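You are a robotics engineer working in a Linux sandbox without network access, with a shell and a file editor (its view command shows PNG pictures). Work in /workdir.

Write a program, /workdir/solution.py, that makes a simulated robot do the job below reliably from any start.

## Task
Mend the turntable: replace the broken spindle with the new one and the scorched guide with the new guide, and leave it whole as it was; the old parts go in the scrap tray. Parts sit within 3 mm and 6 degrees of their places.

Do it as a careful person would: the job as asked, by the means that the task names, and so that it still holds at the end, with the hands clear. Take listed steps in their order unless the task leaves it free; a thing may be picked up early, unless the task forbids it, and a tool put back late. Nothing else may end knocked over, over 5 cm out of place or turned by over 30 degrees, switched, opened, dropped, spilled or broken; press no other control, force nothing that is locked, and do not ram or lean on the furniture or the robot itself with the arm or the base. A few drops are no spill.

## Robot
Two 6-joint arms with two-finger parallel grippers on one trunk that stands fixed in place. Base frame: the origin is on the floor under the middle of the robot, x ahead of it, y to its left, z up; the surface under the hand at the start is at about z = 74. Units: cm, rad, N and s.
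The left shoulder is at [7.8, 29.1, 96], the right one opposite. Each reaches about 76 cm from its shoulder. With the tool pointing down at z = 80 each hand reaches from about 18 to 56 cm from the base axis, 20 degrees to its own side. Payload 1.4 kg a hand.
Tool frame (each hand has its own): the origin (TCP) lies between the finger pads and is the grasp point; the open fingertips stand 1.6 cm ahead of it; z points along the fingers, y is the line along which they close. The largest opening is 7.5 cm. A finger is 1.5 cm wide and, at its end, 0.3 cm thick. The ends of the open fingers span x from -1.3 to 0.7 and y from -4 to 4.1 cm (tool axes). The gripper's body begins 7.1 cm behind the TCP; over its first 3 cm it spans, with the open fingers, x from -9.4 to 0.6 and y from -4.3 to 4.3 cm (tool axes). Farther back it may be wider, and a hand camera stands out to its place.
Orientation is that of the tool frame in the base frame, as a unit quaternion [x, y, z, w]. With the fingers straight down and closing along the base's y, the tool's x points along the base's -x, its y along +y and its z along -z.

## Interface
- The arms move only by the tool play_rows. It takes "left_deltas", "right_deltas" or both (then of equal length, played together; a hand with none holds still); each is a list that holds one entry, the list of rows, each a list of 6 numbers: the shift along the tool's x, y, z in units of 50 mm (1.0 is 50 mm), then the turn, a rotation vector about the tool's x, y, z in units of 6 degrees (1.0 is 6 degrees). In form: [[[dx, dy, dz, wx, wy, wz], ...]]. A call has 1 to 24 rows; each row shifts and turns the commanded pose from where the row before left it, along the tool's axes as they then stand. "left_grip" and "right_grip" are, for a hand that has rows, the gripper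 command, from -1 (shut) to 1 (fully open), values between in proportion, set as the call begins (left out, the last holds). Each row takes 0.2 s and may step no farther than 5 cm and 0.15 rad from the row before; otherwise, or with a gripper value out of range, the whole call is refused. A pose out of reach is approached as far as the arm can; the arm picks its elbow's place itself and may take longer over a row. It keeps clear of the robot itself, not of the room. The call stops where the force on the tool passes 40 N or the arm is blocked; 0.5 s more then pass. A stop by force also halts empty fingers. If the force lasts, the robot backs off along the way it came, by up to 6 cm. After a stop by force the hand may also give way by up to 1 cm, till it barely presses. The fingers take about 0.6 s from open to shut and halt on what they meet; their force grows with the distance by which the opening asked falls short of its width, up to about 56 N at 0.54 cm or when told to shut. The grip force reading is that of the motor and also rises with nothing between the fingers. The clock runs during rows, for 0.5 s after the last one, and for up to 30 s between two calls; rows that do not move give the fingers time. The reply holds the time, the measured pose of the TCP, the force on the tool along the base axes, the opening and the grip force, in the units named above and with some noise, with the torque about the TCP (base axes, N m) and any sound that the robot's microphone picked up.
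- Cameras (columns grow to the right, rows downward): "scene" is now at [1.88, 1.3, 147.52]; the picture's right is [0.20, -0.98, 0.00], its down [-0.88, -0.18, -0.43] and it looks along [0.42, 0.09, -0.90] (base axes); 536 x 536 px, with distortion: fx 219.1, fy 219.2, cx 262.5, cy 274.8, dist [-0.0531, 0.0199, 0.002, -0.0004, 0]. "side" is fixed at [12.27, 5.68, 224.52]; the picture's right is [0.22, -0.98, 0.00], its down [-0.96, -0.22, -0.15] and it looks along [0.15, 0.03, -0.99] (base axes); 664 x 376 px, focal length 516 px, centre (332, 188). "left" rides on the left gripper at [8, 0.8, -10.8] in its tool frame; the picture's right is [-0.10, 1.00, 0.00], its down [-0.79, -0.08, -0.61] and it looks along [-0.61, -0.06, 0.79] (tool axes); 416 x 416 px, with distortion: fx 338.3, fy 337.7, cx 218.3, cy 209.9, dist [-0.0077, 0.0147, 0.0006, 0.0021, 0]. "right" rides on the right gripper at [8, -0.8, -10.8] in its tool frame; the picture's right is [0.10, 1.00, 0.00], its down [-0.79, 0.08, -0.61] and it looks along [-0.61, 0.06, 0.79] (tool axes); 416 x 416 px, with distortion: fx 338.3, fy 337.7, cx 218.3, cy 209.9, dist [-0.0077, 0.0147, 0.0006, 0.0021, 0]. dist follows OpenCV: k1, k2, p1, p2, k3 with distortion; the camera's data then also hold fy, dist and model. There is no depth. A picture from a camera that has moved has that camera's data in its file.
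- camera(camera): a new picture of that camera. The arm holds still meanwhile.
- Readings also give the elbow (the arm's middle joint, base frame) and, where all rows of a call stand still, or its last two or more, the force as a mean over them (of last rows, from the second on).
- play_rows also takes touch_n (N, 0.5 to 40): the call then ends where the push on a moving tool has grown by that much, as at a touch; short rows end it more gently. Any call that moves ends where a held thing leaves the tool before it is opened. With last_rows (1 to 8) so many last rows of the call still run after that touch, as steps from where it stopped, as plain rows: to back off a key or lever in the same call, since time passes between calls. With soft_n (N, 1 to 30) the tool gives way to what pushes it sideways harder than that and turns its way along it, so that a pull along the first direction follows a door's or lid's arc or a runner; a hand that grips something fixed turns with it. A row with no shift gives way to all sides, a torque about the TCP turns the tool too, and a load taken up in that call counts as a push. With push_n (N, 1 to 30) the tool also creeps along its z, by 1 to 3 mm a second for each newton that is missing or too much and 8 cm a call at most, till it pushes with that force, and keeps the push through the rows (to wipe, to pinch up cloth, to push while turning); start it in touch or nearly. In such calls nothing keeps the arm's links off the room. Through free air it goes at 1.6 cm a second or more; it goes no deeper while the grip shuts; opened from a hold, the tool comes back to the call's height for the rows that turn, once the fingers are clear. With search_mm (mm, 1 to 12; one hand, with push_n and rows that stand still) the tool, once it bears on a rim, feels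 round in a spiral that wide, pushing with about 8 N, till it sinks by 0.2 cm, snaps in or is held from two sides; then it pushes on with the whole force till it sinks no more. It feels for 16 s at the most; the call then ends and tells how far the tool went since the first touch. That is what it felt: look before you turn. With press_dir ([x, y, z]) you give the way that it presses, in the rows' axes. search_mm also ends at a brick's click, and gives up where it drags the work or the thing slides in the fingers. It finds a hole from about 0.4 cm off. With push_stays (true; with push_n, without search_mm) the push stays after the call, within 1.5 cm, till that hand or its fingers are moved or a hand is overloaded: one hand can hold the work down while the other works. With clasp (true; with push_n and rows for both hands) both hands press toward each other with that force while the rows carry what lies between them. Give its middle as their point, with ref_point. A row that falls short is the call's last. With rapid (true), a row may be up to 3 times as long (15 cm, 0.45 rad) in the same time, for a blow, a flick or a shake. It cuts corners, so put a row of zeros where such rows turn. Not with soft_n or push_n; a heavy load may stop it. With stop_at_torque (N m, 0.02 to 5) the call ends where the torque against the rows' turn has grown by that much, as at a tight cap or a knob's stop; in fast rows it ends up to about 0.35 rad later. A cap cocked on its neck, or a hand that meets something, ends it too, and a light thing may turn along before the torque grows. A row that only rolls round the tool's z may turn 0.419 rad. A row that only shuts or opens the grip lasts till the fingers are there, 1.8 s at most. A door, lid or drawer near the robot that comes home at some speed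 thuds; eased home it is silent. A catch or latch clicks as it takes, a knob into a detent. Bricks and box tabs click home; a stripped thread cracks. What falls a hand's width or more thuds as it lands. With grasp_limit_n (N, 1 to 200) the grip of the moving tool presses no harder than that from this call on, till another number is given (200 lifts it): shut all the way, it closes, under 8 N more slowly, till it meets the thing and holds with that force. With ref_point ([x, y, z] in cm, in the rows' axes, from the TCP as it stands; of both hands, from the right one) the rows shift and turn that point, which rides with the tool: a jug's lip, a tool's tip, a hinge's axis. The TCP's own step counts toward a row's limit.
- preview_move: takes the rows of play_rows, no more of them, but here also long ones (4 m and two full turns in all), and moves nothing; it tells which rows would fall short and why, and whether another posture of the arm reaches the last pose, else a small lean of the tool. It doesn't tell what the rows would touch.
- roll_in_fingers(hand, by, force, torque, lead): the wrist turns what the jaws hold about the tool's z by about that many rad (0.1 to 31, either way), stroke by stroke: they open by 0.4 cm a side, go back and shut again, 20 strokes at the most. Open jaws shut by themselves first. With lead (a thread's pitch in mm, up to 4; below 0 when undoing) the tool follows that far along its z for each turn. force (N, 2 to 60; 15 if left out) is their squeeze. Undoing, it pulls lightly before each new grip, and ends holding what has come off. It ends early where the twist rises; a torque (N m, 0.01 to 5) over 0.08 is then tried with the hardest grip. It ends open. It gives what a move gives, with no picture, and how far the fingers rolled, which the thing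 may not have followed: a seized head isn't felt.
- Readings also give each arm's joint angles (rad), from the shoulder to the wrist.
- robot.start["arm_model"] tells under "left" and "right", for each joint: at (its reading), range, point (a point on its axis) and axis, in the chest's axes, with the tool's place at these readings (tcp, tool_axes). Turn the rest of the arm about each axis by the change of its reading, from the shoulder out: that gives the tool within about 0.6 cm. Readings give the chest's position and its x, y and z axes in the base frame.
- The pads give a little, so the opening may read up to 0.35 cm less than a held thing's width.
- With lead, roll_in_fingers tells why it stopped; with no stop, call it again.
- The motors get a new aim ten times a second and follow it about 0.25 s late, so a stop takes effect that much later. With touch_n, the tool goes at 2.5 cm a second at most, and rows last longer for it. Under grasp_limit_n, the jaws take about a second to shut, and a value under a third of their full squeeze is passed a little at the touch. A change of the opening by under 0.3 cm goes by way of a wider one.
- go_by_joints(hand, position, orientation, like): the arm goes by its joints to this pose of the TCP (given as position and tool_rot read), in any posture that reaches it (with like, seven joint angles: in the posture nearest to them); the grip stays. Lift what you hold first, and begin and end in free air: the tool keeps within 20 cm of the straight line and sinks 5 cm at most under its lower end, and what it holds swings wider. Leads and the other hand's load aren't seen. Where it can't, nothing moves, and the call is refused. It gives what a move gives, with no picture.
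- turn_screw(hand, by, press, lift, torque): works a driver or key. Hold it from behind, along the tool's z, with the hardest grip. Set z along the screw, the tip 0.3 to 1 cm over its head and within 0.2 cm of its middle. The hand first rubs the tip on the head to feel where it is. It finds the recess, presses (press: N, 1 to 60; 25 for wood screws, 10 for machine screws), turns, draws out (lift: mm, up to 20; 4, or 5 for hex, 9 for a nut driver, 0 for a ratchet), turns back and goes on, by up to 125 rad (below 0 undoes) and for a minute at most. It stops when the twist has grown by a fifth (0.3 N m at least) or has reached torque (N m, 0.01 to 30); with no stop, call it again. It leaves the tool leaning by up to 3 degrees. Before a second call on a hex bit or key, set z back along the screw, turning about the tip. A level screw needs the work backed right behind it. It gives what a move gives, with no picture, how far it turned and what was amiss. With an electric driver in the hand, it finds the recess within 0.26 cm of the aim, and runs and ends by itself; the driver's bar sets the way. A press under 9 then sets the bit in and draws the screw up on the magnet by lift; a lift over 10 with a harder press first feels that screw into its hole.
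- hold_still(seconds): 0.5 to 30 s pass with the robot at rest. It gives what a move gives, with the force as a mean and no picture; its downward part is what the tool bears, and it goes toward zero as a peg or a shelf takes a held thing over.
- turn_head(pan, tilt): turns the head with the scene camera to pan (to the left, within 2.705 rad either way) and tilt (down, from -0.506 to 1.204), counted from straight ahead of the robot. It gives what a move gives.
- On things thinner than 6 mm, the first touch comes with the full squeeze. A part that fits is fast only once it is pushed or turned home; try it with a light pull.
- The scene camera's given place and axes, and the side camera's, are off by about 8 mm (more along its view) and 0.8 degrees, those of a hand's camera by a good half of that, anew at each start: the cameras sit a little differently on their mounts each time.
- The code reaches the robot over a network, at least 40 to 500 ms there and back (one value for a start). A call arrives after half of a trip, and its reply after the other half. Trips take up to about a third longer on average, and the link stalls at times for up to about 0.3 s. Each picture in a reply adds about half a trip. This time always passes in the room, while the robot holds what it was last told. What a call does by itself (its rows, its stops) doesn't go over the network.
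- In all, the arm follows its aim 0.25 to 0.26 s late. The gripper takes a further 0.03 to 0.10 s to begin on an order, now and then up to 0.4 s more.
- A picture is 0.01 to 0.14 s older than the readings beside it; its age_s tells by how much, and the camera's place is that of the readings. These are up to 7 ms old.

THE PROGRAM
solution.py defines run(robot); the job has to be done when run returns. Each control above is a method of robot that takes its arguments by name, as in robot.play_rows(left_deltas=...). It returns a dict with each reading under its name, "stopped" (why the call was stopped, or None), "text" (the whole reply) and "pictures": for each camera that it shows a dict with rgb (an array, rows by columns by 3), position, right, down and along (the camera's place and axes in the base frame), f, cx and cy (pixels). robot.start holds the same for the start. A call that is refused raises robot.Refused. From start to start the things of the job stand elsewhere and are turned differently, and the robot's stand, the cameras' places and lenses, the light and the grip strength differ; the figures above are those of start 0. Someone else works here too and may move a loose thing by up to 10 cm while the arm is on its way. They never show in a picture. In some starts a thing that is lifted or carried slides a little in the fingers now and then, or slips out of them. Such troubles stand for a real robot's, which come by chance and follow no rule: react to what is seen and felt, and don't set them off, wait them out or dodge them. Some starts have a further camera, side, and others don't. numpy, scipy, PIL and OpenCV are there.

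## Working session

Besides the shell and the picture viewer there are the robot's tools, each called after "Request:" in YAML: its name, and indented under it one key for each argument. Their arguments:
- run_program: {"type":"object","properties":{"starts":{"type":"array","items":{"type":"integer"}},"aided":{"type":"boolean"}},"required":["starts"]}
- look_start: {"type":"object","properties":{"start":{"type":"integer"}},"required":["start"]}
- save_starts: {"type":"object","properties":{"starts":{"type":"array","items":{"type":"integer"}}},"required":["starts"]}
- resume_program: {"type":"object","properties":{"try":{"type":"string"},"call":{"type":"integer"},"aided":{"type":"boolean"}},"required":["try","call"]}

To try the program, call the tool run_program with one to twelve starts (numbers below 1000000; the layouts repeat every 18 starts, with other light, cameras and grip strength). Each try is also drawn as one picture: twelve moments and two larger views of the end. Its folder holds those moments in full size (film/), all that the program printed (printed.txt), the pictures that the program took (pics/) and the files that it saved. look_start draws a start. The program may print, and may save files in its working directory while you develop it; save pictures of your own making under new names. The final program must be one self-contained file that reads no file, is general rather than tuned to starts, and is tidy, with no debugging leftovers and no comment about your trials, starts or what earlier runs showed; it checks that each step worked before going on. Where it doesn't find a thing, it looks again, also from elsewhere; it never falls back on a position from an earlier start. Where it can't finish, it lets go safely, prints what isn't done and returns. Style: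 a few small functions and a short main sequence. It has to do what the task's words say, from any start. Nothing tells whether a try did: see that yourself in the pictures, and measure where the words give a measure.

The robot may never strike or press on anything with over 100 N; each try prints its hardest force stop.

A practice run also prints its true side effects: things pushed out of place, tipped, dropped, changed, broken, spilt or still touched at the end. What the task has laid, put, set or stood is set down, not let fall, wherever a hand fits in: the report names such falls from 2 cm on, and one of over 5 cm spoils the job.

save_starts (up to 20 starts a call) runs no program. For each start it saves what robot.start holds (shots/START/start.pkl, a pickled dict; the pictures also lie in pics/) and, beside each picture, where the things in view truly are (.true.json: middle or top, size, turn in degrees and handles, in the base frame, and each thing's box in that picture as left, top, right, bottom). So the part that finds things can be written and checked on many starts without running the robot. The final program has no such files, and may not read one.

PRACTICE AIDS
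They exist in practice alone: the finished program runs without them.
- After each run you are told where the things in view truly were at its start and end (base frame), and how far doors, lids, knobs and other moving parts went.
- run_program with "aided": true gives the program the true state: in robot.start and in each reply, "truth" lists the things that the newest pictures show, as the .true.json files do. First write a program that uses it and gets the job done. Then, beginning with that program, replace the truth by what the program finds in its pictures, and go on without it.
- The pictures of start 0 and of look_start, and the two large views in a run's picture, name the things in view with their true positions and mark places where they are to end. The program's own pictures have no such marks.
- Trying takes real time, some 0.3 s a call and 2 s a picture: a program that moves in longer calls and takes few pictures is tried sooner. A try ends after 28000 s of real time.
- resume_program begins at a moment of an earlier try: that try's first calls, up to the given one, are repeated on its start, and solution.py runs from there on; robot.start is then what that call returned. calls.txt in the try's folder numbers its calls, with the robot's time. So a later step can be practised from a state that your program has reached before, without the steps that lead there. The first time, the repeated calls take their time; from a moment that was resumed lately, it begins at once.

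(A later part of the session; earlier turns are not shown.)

```bash
cd /workdir && for s in 310011 310010; do echo "## $s"; grep "scrap tray" runs/090_start$s/dbg.txt | cut -c1-150; done; awk '/PLAN 166/,/PLAN 198/' runs/090_start310011/dbg.txt | grep "^#" | cut -c1-130;  awk '/PLAN 112/,/PLAN 136/' runs/090_start310010/dbg.txt | grep "^#" | cut -c1-130
```

```text
## 310011
   pic 21 r scrap tray OK 0.82/94 chi 1 [ 54.3  -29.41  77.  ] yaw -1.5 tilt 0.0  TRUE [54.5, -29.0, 75.5] -90.0 0
   pic 83 r scrap tray OK 0.83/100 chi 1 [ 54.45 -29.25  77.  ] yaw -0.8 tilt 0.1  TRUE [54.5, -29.0, 75.5] -90.0 0
   pic 109 r scrap tray OK 0.87/72 chi 2 [ 54.39 -29.26  77.  ] yaw -0.8 tilt 0.1  TRUE [54.5, -29.0, 75.5] -90.0 0
   pic 166 r scrap tray NO 0.12/11 chi 0 [ 54.43 -29.25  77.  ] yaw -0.7 tilt 0.1  TRUE [58.3, -43.5, 75.5] -87.0 0
   pic 166 r scrap tray OK 0.82/56 chi 1 [ 57.99 -44.09  76.99] yaw 2.1 tilt 0.0  TRUE [58.3, -43.5, 75.5] -87.0 0
   pic 195 r scrap tray OK 0.84/84 chi 1 [ 58.07 -44.03  76.99] yaw 2.2 tilt 0.0  TRUE [58.3, -43.5, 75.5] -87.0 0
   pic 285 r scrap tray OK 0.86/88 chi 3 [ 58.08 -43.84  76.98] yaw 2.5 tilt 0.0  TRUE [58.3, -43.5, 75.5] -87.0 0
## 310010
   pic 21 r scrap tray OK 0.79/87 chi 5 [ 49.9  -28.5   76.99] yaw -0.1 tilt 0.0  TRUE [49.5, -29.0, 75.5] -90.0 0
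   pic 81 r scrap tray OK 0.76/79 chi 2 [ 50.01 -28.53  76.98] yaw -0.1 tilt 0.1  TRUE [49.5, -29.0, 75.5] -90.0 0
   pic 112 r scrap tray OK 0.79/77 chi 1 [ 50.04 -28.48  76.98] yaw 0.1 tilt 0.1  TRUE [49.5, -29.0, 75.5] -90.0 0
   pic 133 r scrap tray OK 0.81/81 chi 2 [ 50.14 -28.6   76.99] yaw 0.0 tilt 0.1  TRUE [49.5, -29.0, 75.5] -90.0 0
   pic 329 r scrap tray NO 0.02/2 chi 0 [ 50.13 -28.68  77.  ] yaw -0.1 tilt 0.1  TRUE [47.1, -38.8, 75.5] -61.0 0
   pic 329 r scrap tray OK 0.96/64 chi 1 [ 47.74 -38.79  76.99] yaw 29.1 tilt 0.0  TRUE [47.1, -38.8, 75.5] -61.0 0
#168 t340 r to [ 55.  -25.4  80.8] err [-0.12 -0.19 -0.11] [ 0.3  0.  -0.1] trim 6 Fz -0.5 w 3.24   
#171 t344 r to [ 55.7 -26.6  78.4] err [-0.03  0.36  0.2 ] [-0.2 -0.3  0.3] trim 6 Fz 0.5 w 3.24   
#172 t345 r to [ 55.7 -26.6  78.4] err [-0.06  0.11  0.19] [-0.2 -0.2  0. ] trim 6 Fz -0.2 w 3.24   
#173 t347 r to [ 55.7 -26.6  78.4] err [0.01 0.12 0.24] [-0.2 -0.3  0. ] trim 5 Fz 0.0 w 3.24   
#176 t350 r to [ 56.2 -27.3  76.8] err [0.34 0.09 0.31] [ 0.2 -0.7  0.1] trim 5 Fz 0.9 w 3.24   
#177 t352 r to [ 56.2 -27.3  76.8] err [-0.15 -0.01  0.08] [-0.1  0.3  0.1] trim 6 Fz -0.2 w 3.24   
#179 t357 r to [ 56.2 -27.3  79.9] err [-0.21 -0.03 -0.39] [-0.   0.6  0.1] trim 6 Fz -0.7 w 1.11   
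#182 t362 r to [ 57.8 -43.7  80.2] err [-0.04 -0.17 -0.31] [ 0.1  0.4 -0.2] trim 6 Fz -0.9 w 1.11   
#185 t366 r to [ 58.2 -43.8  78.6] err [0.13 0.04 0.15] [-0.1 -0.1 -0. ] trim 8 Fz 0.3 w 1.11   
#186 t369 r to [ 57.8 -43.6  77.2] err [ 0.02 -0.02  0.06] [-0.1 -0.1 -0. ] trim 8 Fz 3.3 w 1.11 1.0  
#187 t370 r to [ 57.8 -43.7  77.3] err [ 0.02 -0.    0.05] [-0.  -0.1 -0. ] trim 6 Fz 0.8 w 1.11 0  
#189 t375 r to [ 56.8 -42.1  83.3] err [-0.07 -0.41 -0.33] [ 0.2  0.4 -0.6] trim 8 Fz -1.0 w 3.21   
#190 t378 r to [ 55.8 -43.3  83.6] err [0.23 0.08 0.43] [-0.2 -0.5 -0.2] trim 12 Fz -1.4 w 3.21   
#193 t382 r to [ 47.5 -38.6 101.3] err [ 0.02 -0.2   0.13] [-0.2 -0.5 -0.5] trim 10 Fz -4.3 w 3.21   
#196 t387 r to [ 34.6 -31.1  86. ] err [-0.35 -0.03 -0.23] [ 0.3  0.6 -0.3] trim 7 Fz -0.4 w 3.21   
#114 t262 r to [ 43.7 -16.7  82.4] err [ 0.1  -0.15 -0.09] [ 0.1  0.4 -0.4] trim 2 Fz 0.4 w 2.23   
#117 t266 r to [ 44.9 -15.7  80.1] err [-0.01 -0.13 -0.04] [-0.2  0.  -0.5] trim 3 Fz -0.1 w 2.23   
#120 t270 r to [ 45.7 -14.9  78.6] err [0.03 0.05 0.03] [ 0.  -0.1 -0.1] trim 4 Fz 0.8 w 2.23   
#122 t276 r to [ 45.7 -15.   81.6] err [-0.25  0.03 -0.14] [-0.2  0.2  0.3] trim 3 Fz -0.6 w 0.46   
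#123 t280 r to [ 49.3 -30.1  81.7] err [-0.07  0.1   0.05] [-0.1 -0.3  0.1] trim 4 Fz -0.4 w 0.46   
#124 t282 r to [ 49.7 -30.2  79.9] err [ 0.14 -0.03  0.02] [-0.1 -0.  -0. ] trim 4 Fz -0.3 w 0.46   
#125 t286 r to [ 49.3 -30.1  78.5] err [ 0.19 -0.05  0.36] [-0.1 -0.6 -0. ] trim 4 Fz 5.9 w 0.46 1.0  
#126 t288 r to [ 49.5 -30.2  78.8] err [-0.01  0.02  0.08] [ 0.1 -0.   0. ] trim 4 Fz -0.9 w 0.46 0  
#128 t293 r to [ 48.  -31.5  84.7] err [ 0.05  0.1  -0.15] [-0.1  0.1  0.4] trim 3 Fz -1.5 w 2.16   
#131 t299 r to [ 38.2 -28.1 101.2] err [ 0.11 -0.    0.05] [ 0.1 -0.4  0.1] trim 3 Fz 1.0 w 2.16   
#134 t304 r to [ 28.7 -14.9  86. ] err [-0.03  0.04 -0.2 ] [-0.1  0.5  0. ] trim 4 Fz 0.1 w 2.16   
```

```bash
cd /workdir; cmp solution.py dev/final_088.py && echo same; wc -l solution.py; ls runs | tail -20; ls runs/090_start310011
```

```text
same
1866 solution.py
088_start2048
088_start2049
088_start2050
089_start310001
089_start310002
089_start310003
089_start310004
089_start310005
089_start310006
089_start310007
089_start310008
089_start310009
089_start310010
089_start310011
089_start310012
090_start310002
090_start310004
090_start310007
090_start310010
090_start310011
calls.txt
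dbg.txt
film
film.png
log.pkl
pics
printed.txt
snaps.pkl
solution.py
```

```bash
cd /workdir; cat runs/090_start310011/printed.txt | tail -30; echo ----; sed -n 100,170p runs/090_start310011/calls.txt | cut -c1-200
```

```text
broken spindle: it is not between the fingers; trying again
new spindle: it is not between the fingers; trying again
spindle replaced True True
----
100 204.0 s play_rows
101 205.4 s play_rows
102 206.8 s play_rows
103 208.2 s play_rows
104 212.0 s play_rows
105 212.8 s play_rows
106 212.9 s camera
107 217.5 s play_rows
108 218.3 s play_rows
109 218.4 s camera
110 220.2 s play_rows
111 223.3 s play_rows
112 224.1 s play_rows
113 224.2 s camera
114 227.0 s play_rows
115 228.6 s play_rows
116 229.4 s play_rows
117 229.5 s camera
118 232.0 s play_rows
119 233.6 s play_rows
120 236.8 s play_rows
121 240.0 s play_rows
122 242.6 s play_rows
123 245.8 s play_rows
124 247.8 s play_rows
125 249.0 s play_rows
126 252.6 s play_rows
127 255.1 s play_rows
128 255.9 s play_rows
129 255.9 s camera
130 266.4 s play_rows
131 266.5 s camera
132 271.1 s play_rows
133 271.8 s play_rows
134 271.9 s camera
135 277.7 s play_rows
136 278.9 s play_rows
137 279.7 s play_rows
138 279.8 s camera
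139 282.5 s play_rows
140 283.3 s play_rows
141 283.3 s camera
142 288.9 s play_rows
143 289.7 s play_rows
144 289.8 s camera
145 299.1 s play_rows
146 299.2 s camera
147 301.5 s play_rows
148 302.2 s play_rows
149 302.3 s camera
150 307.7 s play_rows
151 308.4 s play_rows
152 308.5 s camera
153 311.2 s play_rows
154 312.0 s play_rows
155 312.1 s camera
156 314.7 s play_rows
157 315.5 s play_rows
158 315.6 s camera
159 324.2 s play_rows
160 324.3 s camera
161 329.4 s play_rows
162 330.1 s play_rows
163 330.2 s camera
164 333.8 s play_rows
165 334.6 s play_rows
166 334.7 s camera
167 336.5 s play_rows
168 340.2 s play_rows
169 341.0 s play_rows
170 341.1 s camera
```

```bash
cd /workdir; wc -l src/*; cat dev/z4.py; cat mk.py
```

```text
   17 src/0_head.py
   84 src/a_geometry.py
  229 src/b_fit.py
  101 src/c_shapes.py
   61 src/d_kinematics.py
  109 src/e_belief.py
  197 src/f_arm.py
  145 src/g_bench.py
  251 src/h_things.py
  197 src/i_find.py
  278 src/j_handle.py
  205 src/k_main.py
 1874 total
_carry=Transfer.carry;DROP={'rng':None,'n':{}}
def carry_(self,pose):
    arm,part=self.arm,self.part
    if DROP['rng'] is None: DROP['rng']=np.random.default_rng(int(arm.robot.start['pictures']['left']['rgb'].astype(int).sum()))
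    rng=DROP["rng"];key=part.name
    if 'spindle' in key and not DROP['n'].get(key) and not SNAP:
        DROP['n'][key]=1
        spot=[rng.uniform(0,9),rng.uniform(-17.8,-17),3.6] if key[0]=='b' else [rng.uniform(-9,-3),rng.uniform(-19,-17.5),3.6]
        target=shift(apply(self.bench.base.pose,spot)-part.point)@part.pose
        if any(self.bench.travel(arm,target@turn('z',rad(a))@inv(part.local),2.0) for a in (0,-20,20)):
            dprint('>> DEVDROP',part.name,np.array(spot))
            arm.grip(min(7.4,arm.opening+2.5));arm.move(arm.pose@up(-1.5));arm.grip(0);self.check()
    _carry(self,pose)
Transfer.carry=carry_
_ti=Transfer.__init__
def ti(self,b,part,plan):
    _ti(self,b,part,plan);T=self.arm.robot.truth.get(part.name,{})
    if 'spindle' in part.name: dprint('>> PLAN',len(self.arm.robot.log)-1,part.name,self.arm.side,'open',plan.grasp.opening,'slant %.0f'%np.degrees(np.arccos(abs(plan.grasp.tool[2,1]))),pstr(inv(b.base.pose)@part.pose),'TRUE',T.get('centre'),T.get('tilt'),'->',apply(inv(b.base.pose),plan.goal[:3,3]).round(0),'%.0f'%np.degrees(tilt(plan.goal)))
Transfer.__init__=ti
def main(r):
    b=Job(r);steps=[b.survey,b.set_platter_aside,b.find_old_guide,b.replace_spindle]
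    b.stage=0;restore(b)
    for i in range(b.stage,len(steps)):
        b.stage=i;dprint('=====',steps[i].__name__,len(r.log)-1);steps[i]()
    print('spindle replaced',b.in_tray(b.old_spindle),b.snapped)
import sys,glob,pickle,zlib,base64
script=sys.argv[1];out=''.join(open(f).read() for f in sorted(glob.glob('/workdir/src/*.py')))
if script!='final':
    if len(sys.argv)>2:
        out+='CALL0=%s\n'%sys.argv[3]
        f=glob.glob('/workdir/runs/%s*/snaps.pkl'%sys.argv[2])
        if f: out+='SNAP=%r\n'%base64.b64encode(zlib.compress(pickle.load(open(sorted(f)[0],'rb'))[int(sys.argv[3])]))
    out+=''.join(open('/workdir/dev/%s.py'%n).read() for n in ['rec']+script.split('+'))
open('/workdir/solution.py','w').write(out);compile(out,'solution.py','exec')
```

```bash
cd /workdir; cat src/0_head.py src/a_geometry.py src/f_arm.py src/g_bench.py
```

```text
"""Mends the turntable: platter off, old spindle and guide into the scrap tray, new ones in, platter back.

Things are found by fitting their outlines to the pictures of the hands' cameras. One Kalman filter keeps their
poses together with the errors of the arms' readings. Every step is checked by sight and repeated if need be.
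"""
import re
from collections import namedtuple
from contextlib import suppress
from functools import lru_cache, partial
from itertools import chain, compress, cycle, islice, product, starmap

import cv2
import numpy as np
from scipy.spatial.distance import cdist
from scipy.spatial.transform import Rotation


# ---------------------------------------------------------------- poses (cm, rad)

UP = np.array([0.0, 0.0, 1.0])
FINGERS_DOWN = np.diag([-1.0, 1.0, -1.0, 1.0])
inv = np.linalg.inv
norm = np.linalg.norm
rad = np.radians


def shift(*xyz):
    pose = np.eye(4)
    pose[:3, 3] = np.hstack(xyz)
    return pose


def up(height):
    return shift(0, 0, height)


def turn(axis, angle):
    return from_twist(np.r_[0, 0, 0, np.eye(3)["xyz".index(axis)] * angle])


def from_twist(twist):
    """The pose of a shift (first three numbers) and a rotation vector (last three)."""
    pose = shift(twist[:3])
    pose[:3, :3] = cv2.Rodrigues(np.array(twist[3:], float))[0]
    return pose


def to_twist(pose):
    return np.r_[pose[:3, 3], Rotation.from_matrix(pose[:3, :3]).as_rotvec()]


def apply(pose, points):
    return np.asarray(points, float) @ pose[:3, :3].T + pose[:3, 3]


def between(start, end, share):
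    return start @ from_twist(to_twist(inv(start) @ end) * share)


def near(pose, other, cm, degrees):
    error = to_twist(inv(pose) @ other)
    return norm(error[:3]) < cm and norm(error[3:]) < rad(degrees)


def spins(pose, *degrees):
    """The pose turned about the vertical by each angle of a range."""
    return [shift(pose[:3, 3]) @ turn("z", rad(angle)) @ shift(-pose[:3, 3]) @ pose for angle in range(*degrees)]


def adjoint(pose):
    """Maps a small twist in the pose's own frame to the frame in which the pose is given."""
    rotation = pose[:3, :3]
    return np.block([[rotation, np.cross(pose[:3, 3], rotation.T).T], [np.zeros((3, 3)), rotation]])


def spread(cm, degrees):
    """Covariance of a twist; each argument is one standard deviation or one for each axis."""
    return np.diag(np.r_[np.ones(3) * cm, np.ones(3) * rad(degrees)] ** 2)


def wrap(angle, period=2 * np.pi):
    return (angle + period / 2) % period - period / 2


def heading(vector):
    return np.arctan2(vector[1], vector[0])


def tilt(pose):
    return np.arccos(np.clip(pose[2, 2], -1, 1))


def yaw(pose):
    return np.arctan2(pose[1, 0] - pose[0, 1], pose[0, 0] + pose[1, 1])


def circle(radius, z, count=72, start=0.0, end=2 * np.pi):
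    angles = np.linspace(start, end, count + 1)
    return np.c_[radius * np.cos(angles), radius * np.sin(angles), np.full(count + 1, z)]


# ---------------------------------------------------------------- one arm

STIFFNESS = np.array([80.0, 80.0, 80.0, 11.0, 10.0, 10.0])
FRICTION = np.array([3.6, 4.5, 3.6, 9.5, 10.0, 9.5]) / 1000
UNREAD_SAG = rad([0.0, 0.04, 0.0, 0.34, 0.6, 0.6])
PLAY = rad([0.1, 0.0, 0.0, 0.0, 0.0, 0.1])
FULL_OPENING = 7.5
NO_LOAD = (np.zeros(3), 0.0)
STILL = [[0.0] * 6] * 2


def sweep(start, goal, step):
    """Tool poses seen from the shoulder: round the shoulder, tipping no more than start and goal differ."""
    first, last = joint_angles(start), joint_angles(goal)
    swing = wrap(heading(goal[:3, 3]) - heading(start[:3, 3]))
    spin = last[0] - first[0] - last[5] + first[5]
    spin += wrap(yaw(goal @ inv(start)) - spin)
    unswung, unspun = apply(turn("z", -swing), goal[:3, 3]), turn("z", -spin) @ goal
    count = int(np.ceil(max(norm(goal[:3, 3] - start[:3, 3]), 28 * np.abs(last - first).max(), 1e-6) / step))
    poses = []
    for share in np.arange(1, count + 1) / count:
        poses.append(turn("z", share * spin) @ between(start, unspun, share))
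        poses[-1][:3, 3] = apply(turn("z", share * swing), start[:3, 3] + share * (unswung - start[:3, 3]))
    return poses


def chord(start, goal, bow):
    """A sweep along the straight line, bowed ahead by so much."""
    poses = sweep(start, goal, 9.0)
    for share, pose in zip(np.linspace(0, 1, len(poses) + 1)[1:], poses):
        pose[:3, 3] = start[:3, 3] + share * (goal[:3, 3] - start[:3, 3]) + [bow * np.sin(np.pi * share), 0, 0]
    return poses


def rows_between(start, goal, pace=1.0):
    twist = to_twist(inv(start) @ goal)
    count = int(np.ceil(max(norm(twist[:3]) / 4.8, norm(twist[3:]) / 0.145, 1e-6) / pace))
    moves = Rotation.from_rotvec(-np.outer(np.arange(count) / count, twist[3:])).apply(twist[:3])
    return [(np.r_[move / 5, twist[3:] / rad(6)] / count).round(6).tolist() for move in moves]


class Arm:
    """Moves the tool to true poses: it allows for the joints' friction, sag and false readings."""

    def __init__(self, robot, belief, side):
        self.robot, self.side = robot, side
        self.outward = np.sign(SHOULDERS[side][1])
        lean = np.r_[0, 0, -0.15, rad([-0.38 * self.outward, -0.83, 0])]
        self.shoulder = Unknown(belief, shift(SHOULDERS[side]) @ from_twist(lean), spread([0.5, 0.4, 0.3], 0.3))
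        self.offsets = Unknown(belief, np.eye(4), np.diag(rad([0.7, 0.9, 0.7, 1.8, 1.5, 2.8]) ** 2))
        self.offsets.value[:] = rad([0, 0.55, 0.15, 0, 0, 0])
        self.stray = Unknown(belief, np.eye(4), spread(0.1, 0.2))
        self.slack, self.trim, self.load, self.last_sound = np.zeros(6), np.zeros(6), NO_LOAD, (0.0, "")
        self.read(robot.start)
        self.command, self.stopped = joint_frames(self.angles)[-1], False
        self.mount = inv(shift(SHOULDERS[side]) @ self.command) @ Picture(robot.start["pictures"][side]).pose
        self.camera = Thing(belief, "camera")
        self.camera.put(self.pose @ self.mount, spread([0.28, 0.28, 0.55], 0.45), self)
        self.fingers = Thing(belief, "fingers")
        self.fingers.put(self.pose, spread(0.01, 0.05), self)

    def read(self, reply):
        self.posture, self.opening = list(reply[self.side + "_joint angles"]), reply[self.side + "_grip_width"]
        self.squeeze = reply[self.side + "_gripper_force"]
        swing, lift, _, elbow, pitch, bend, roll = self.posture
        self.angles = np.array([swing, lift, elbow, pitch, bend - np.pi / 2, roll])
        self.angles[[0, 4, 5]] *= -self.outward

    def note(self, reply):
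        before = self.angles
        self.read(reply)
        for sound in re.findall("snap|pop", str(reply.get("heard"))):
            self.last_sound = (reply["t"], sound)
        keep = np.exp(-norm(self.angles - before) / 0.8)
        self.stray.loosen((1 - keep ** 2) * spread(0.1, 0.2), keep)
        self.slack = np.clip(self.slack + before - self.angles, -PLAY, PLAY)

    def torques(self, angles):
        """Joint torques from the arm's own weight and from its load."""
        frames = joint_frames(angles)
        return own_torques(frames), weight_torques(frames, apply(frames[-1], self.load[0]), self.load[1])

    def unread(self, angles):
        return self.offsets.value + self.slack + UNREAD_SAG * sum(self.torques(angles))

    @property
    def frames(self):
        return self.shoulder.local @ joint_frames(self.angles + self.unread(self.angles))

    @property
    def pose(self):
        return self.frames[-1] @ self.stray.local

    def slopes(self):
        return (self.shoulder.columns(adjoint(self.shoulder.local)) + self.stray.columns(adjoint(self.pose))
                + self.offsets.columns(joint_twists(self.frames)))

    def from_shoulder(self, pose):
        return inv(self.shoulder.local) @ pose @ inv(self.stray.local)

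    def in_room(self, tool):
        return self.shoulder.local @ tool @ self.stray.local

    def path(self, stations, step):
        """The poses that the tool passes on its way through the stations."""
        tools = [self.from_shoulder(pose) for pose in stations]
        return [self.in_room(tool) for start, goal in zip(tools, tools[1:]) for tool in sweep(start, goal, step)]

    def room(self, pose):
        """How far the joints stay from their limits at this pose."""
        return joint_room(joint_angles(self.from_shoulder(pose)) - self.offsets.value)

    def swung(self, pose, height):
        """The pose as the shoulder's lifting joint alone would bring it to this height."""
        joint = self.frames[1]
        for _ in range(2):
            rise = np.cross(joint[:3, 1], pose[:3, 3] - joint[:3, 3])[2]
            pose = joint @ turn("y", (height - pose[2, 3]) / rise) @ inv(joint) @ pose
        return pose

    def nudged(self, pose, point):
        """The pose as the three large joints alone would bring it to a point near by."""
        twists = adjoint(inv(pose)) @ joint_twists(self.frames)[:, :3]
        return pose @ from_twist(twists @ np.linalg.solve(twists[:3], apply(inv(pose), point)))

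    def call(self, rows, **options):
        try:
            reply = self.robot.play_rows(**{self.side + "_deltas": [rows]}, **options)
        except self.robot.Refused:
            return False
        self.note(reply)
        return not reply["stopped"] and "out of reach" not in reply["text"]

    def play(self, rows, **options):
        """Plays rows; tells whether they all ran to their end."""
        if all(self.call(rows[first:first + 24], **options) for first in range(0, len(rows), 24)):
            return True
        self.call(STILL)
        if self.opening < 0.1 or not self.load[1]:
            self.load, self.trim = NO_LOAD, np.zeros(6)
        self.command, self.stopped = joint_frames(self.holding_aim(self.angles))[-1], True
        return False

    def restate(self):
        """A stop leaves the robot's commanded pose known only roughly; this sets it anew."""
        with suppress(self.robot.Refused):
            reply = self.robot.go_by_joints(
                hand=self.side, position=(self.command[:3, 3] + SHOULDERS[self.side]).tolist(),
                orientation=Rotation.from_matrix(self.command[:3, :3]).as_quat().tolist(), like=self.posture)
            self.note(reply)
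            self.stopped = bool(reply["stopped"])

    def holding_aim(self, angles):
        own, load = self.torques(angles)
        return angles + self.trim - (load + 0.03 * own) / STIFFNESS

    def move(self, *goals, step=2.5, press=None, **options):
        """Goes through the goals; with press (N) it ends bearing down on whatever it meets."""
        if self.stopped:
            self.restate()
        aims, before, lead = [], self.angles, np.zeros(6)
        for tool in map(self.from_shoulder, self.path([self.pose, *goals], step)):
            angles = joint_angles(tool)
            angles = angles - self.unread(angles)
            lead, before = np.clip(lead + (angles - before) / 0.003, -1, 1), angles
            rest = self.holding_aim(angles)
            aims.append(rest + lead * (FRICTION + PLAY + 0.15 * np.abs(sum(self.torques(angles))) / STIFFNESS))
        if press is None:
            aims += [aims[-1], aims[-1], rest]
        else:
            push = weight_torques(joint_frames(angles), tool[:3, 3], press) / STIFFNESS
            aims += list(aims[-1] + np.outer(np.linspace(0, 1, 3 + int(abs(press))), push))
        commands = [joint_frames(within_range(aim))[-1] for aim in aims]
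        rows = sum(map(rows_between, commands, commands[1:]), rows_between(self.command, commands[0], 0.2))
        self.command = commands[-1]
        done = self.play(rows, **options)
        if done and press is None and joint_room(angles) > 0.03:
            error = np.clip(angles - self.angles, -0.04, 0.04)
            self.trim = np.clip(self.trim + 0.8 * error - 0.55 * np.clip(error, -0.01, 0.01), -0.08, 0.08)
        return done

    def settle(self, goal, cm=0.15, degrees=1.0, tries=4, step=1.0):
        for _ in range(tries):
            if near(self.pose, goal, cm, degrees):
                return True
            self.move(goal, step=step)
        return False

    def grip(self, opening, force=200):
        self.play(STILL, grasp_limit_n=force, **{self.side + "_grip": 2 * opening / FULL_OPENING - 1})

    def look(self):
        self.play(STILL[:1])
        self.stray.loosen(spread(0.05, 0.05))
        return Picture(self.robot.camera(camera=self.side)["pictures"][self.side], self.camera)


# ---------------------------------------------------------------- moving about the bench

SIGHT = np.array([-0.42, 0.0, 0.9075])


class GiveUp(Exception):
    """The job cannot go on."""


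def sight_line(arm, pose, point):
    """Balls from the camera to a point; near that they may be in the way of other things."""
    return np.linspace([*apply(pose, arm.mount[:3, 3]), 0], [*point, -3], 30)


def faces(arm, point, distance):
    """Whether the hand's camera has a good view of the point from where it is."""
    seen = apply(inv(arm.pose), point) - arm.mount[:3, 3]
    return 0.65 * distance < norm(seen) < 1.7 * distance and seen @ SIGHT > 0.99 * norm(seen)


class Bench:
    """Both arms and all things; finds ways and viewpoints that keep clear of them."""

    def __init__(self, robot):
        self.belief = Belief()
        self.left, self.right = Arm(robot, self.belief, "left"), Arm(robot, self.belief, "right")
        self.things, self.parts = [], []

    def add(self, kind, name):
        self.things.append(kind(self.belief, name))
        return self.things[-1]

    def other(self, arm):
        return self.left if arm is self.right else self.right

    @property
    def snapped(self):
        """A spindle snaps as it goes home on the shaft, and pops as it comes off."""
        return max(self.left.last_sound, self.right.last_sound)[1] != "pop"

    def hand(self, arm):
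        """Balls that stand for the hand and what it holds, in the tool's frame."""
        held = [placed(thing.local, thing.balls) for thing in self.things if thing.holder is arm]
        return np.concatenate([hand_balls(arm.opening), *held])

    def arm_balls(self, arm, pose, hand=None):
        """The hand and the arm's links at a pose of the tool."""
        joints = (arm.shoulder.local @ joint_frames(joint_angles(arm.from_shoulder(pose))))[:, :3, 3]
        links = balls(np.linspace(joints[1:3], joints[2:4], 7)[1:].reshape(-1, 3), LINK_RADIUS)
        return np.r_[placed(pose, self.hand(arm) if hand is None else hand), links]

    def gap(self, arm, some_balls, but=()):
        """The least distance from the balls to anything but this arm and the things named."""
        points, radii, other = some_balls[:, :3], some_balls[:, 3], self.other(arm)
        found = [points[:, 2] - TABLE_Z, np.where(radii < LINK_RADIUS, distances(ROBOT_SOLIDS, points), np.inf)]
        others = [] if other in but else [self.arm_balls(other, other.pose) + [0, 0, 0, 1.5]]
        for thing in self.things:
            if thing.known and not thing.holder and thing not in but:
                if thing.solids:
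                    found.append(distances(thing.solids, apply(inv(thing.pose), points)))
                else:
                    others.append(placed(thing.pose, thing.balls))
        return min([(np.min(found, 0) - radii).min()] + [clearance(some_balls, group) for group in others])

    def allows(self, arm, pose, gap, room, hand=None, but=()):
        return arm.room(pose) > room and self.gap(arm, self.arm_balls(arm, pose, hand), but) > gap

    def route(self, arm, start, goal, hand=None, but=()):
        """Stations of a free way to the goal, as low as will do, or None."""
        gap = min(1.5, *(self.gap(arm, self.arm_balls(arm, pose, hand), but) - 0.15 for pose in (start, goal)))
        room = min(0.03, arm.room(start) - 0.01)
        lowest = min(start[2, 3], goal[2, 3])
        heights = [lowest] + [height for height in (82, 84, 86, 88, 91, 95, 100) if height > lowest]
        for out, height, bow in product((0, 6, 12), heights, (None, 0, -5)):
            first, last = (arm.from_shoulder(self.lifted(arm, pose, height, out)) for pose in (start, goal))
            middle = [last] if bow is None else chord(first, last, bow)
            way = [arm.in_room(tool) for tool in (first, *middle)] + [goal]
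            passed = arm.path([start, *way], 1.5)
            if all(self.allows(arm, pose, gap, room, hand, but) for pose in passed[3::6] + passed):
                return way
        return None

    @staticmethod
    def lifted(arm, pose, height, out):
        ahead = np.clip(36 - pose[0, 3], 0, out)
        pose = shift(ahead, 0, max(0, height - pose[2, 3])) @ pose
        swing = turn("z", heading(pose[:3, 3] - SHOULDERS[arm.side]))
        pivot = shift(pose[:3, 3]) @ swing
        leaning = [pivot @ turn("y", -rad(lean)) @ inv(pivot) @ pose for lean in (0, 10, 20, 30)]
        return next((tool for tool in leaning[:1 if arm.load[1] else 4] if arm.room(tool) > 0.08), pose)

    def travel(self, arm, goal, step=3.0):
        way = self.route(arm, arm.pose, goal)
        return way is not None and arm.move(*way, step=step)

    def viewpoints(self, arm, point, distance, elevation=65, azimuth=0):
        """Tool poses from which the hand's camera sees the point, those nearest to the wish first."""
        ahead = heading(point - SHOULDERS[arm.side])
        wishes = product(range(-120, 121, 15), (-30, -20, -10, 0, 10), (0.7, 0.85, 1, 1.2, 1.45), (0, -25, 25))
        for aside, higher, farther, roll in sorted(wishes, key=lambda w: norm(np.subtract(w, (0, 0, 1, 0))
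                                                                              / (45, 12, 0.25, 25))):
            view = (turn("z", ahead + rad(azimuth + aside)) @ turn("y", rad(elevation + higher - 65)) @ FINGERS_DOWN
                    @ from_twist(np.r_[0, 0, 0, SIGHT * rad(roll)]))
            pose = shift(point) @ view @ shift(-arm.mount[:3, 3] - SIGHT * distance * farther)
            if self.allows(arm, pose, 2.0, 0.12) and self.gap(arm, sight_line(arm, pose, point), self.parts) > 0:
                yield pose

    def face(self, arm, point, distance, elevation=65, azimuth=0):
        """Turns the hand's camera toward a point."""
        poses = self.viewpoints(arm, point, distance, elevation, azimuth)
        return any(self.travel(arm, pose) for pose in islice(poses, 8))

    def park(self, arm):
        pose = shift(32, 42 * arm.outward, 97) @ turn("z", rad(25) * arm.outward) @ FINGERS_DOWN
        return near(arm.pose, pose, 3, 10) or self.travel(arm, pose)

    def look(self, arm):
        """A picture from the hand's camera, with both hands masked out."""
        picture = arm.look()
        if arm.opening > FULL_OPENING - 0.1:
            observe(picture, arm.fingers, lambda eye: finger_outline(arm.opening), picture.free)
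        blank_hand(picture.free, picture, inv(arm.camera.local), arm.opening)
        other = self.other(arm)
        tool = inv(arm.camera.pose) @ other.pose
        for x, y, z, radius in placed(inv(arm.camera.pose), self.arm_balls(other, other.pose)):
            if z > 3 and radius > 1.4 and np.hypot(x, y) < 1.5 * z:
                centre = np.round(picture.pixels(np.array([x, y, z]))).astype(int)
                cv2.circle(picture.free, centre.tolist(), int(radius * picture.focal[0] / z), 0, -1)
        if tool[2, 3] > 12:
            blank_fingers(picture.free, picture, tool, other.opening, 5)
        return picture

    def unhidden(self, picture, thing, level):
        """The part of the picture in which nothing known hides what lies at this level."""
        free = picture.free.copy()
        for other in self.things:
            if other.known and other is not thing and not (other.clear and thing in self.parts):
                hulls = [apply(other.pose, corners(solid)) for solid in other.solids]
                for hull in hulls or [ball[:3] + circle(ball[3], 0, 8) for ball in placed(other.pose, other.balls)]:
                    above = apply(inv(picture.camera.pose), np.maximum(hull, [-np.inf, -np.inf, level]))
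                    if hull[:, 2].max() > level + 0.3 and above[:, 2].min() > 1:
                        blank(free, picture, above, 2)
        return free
```

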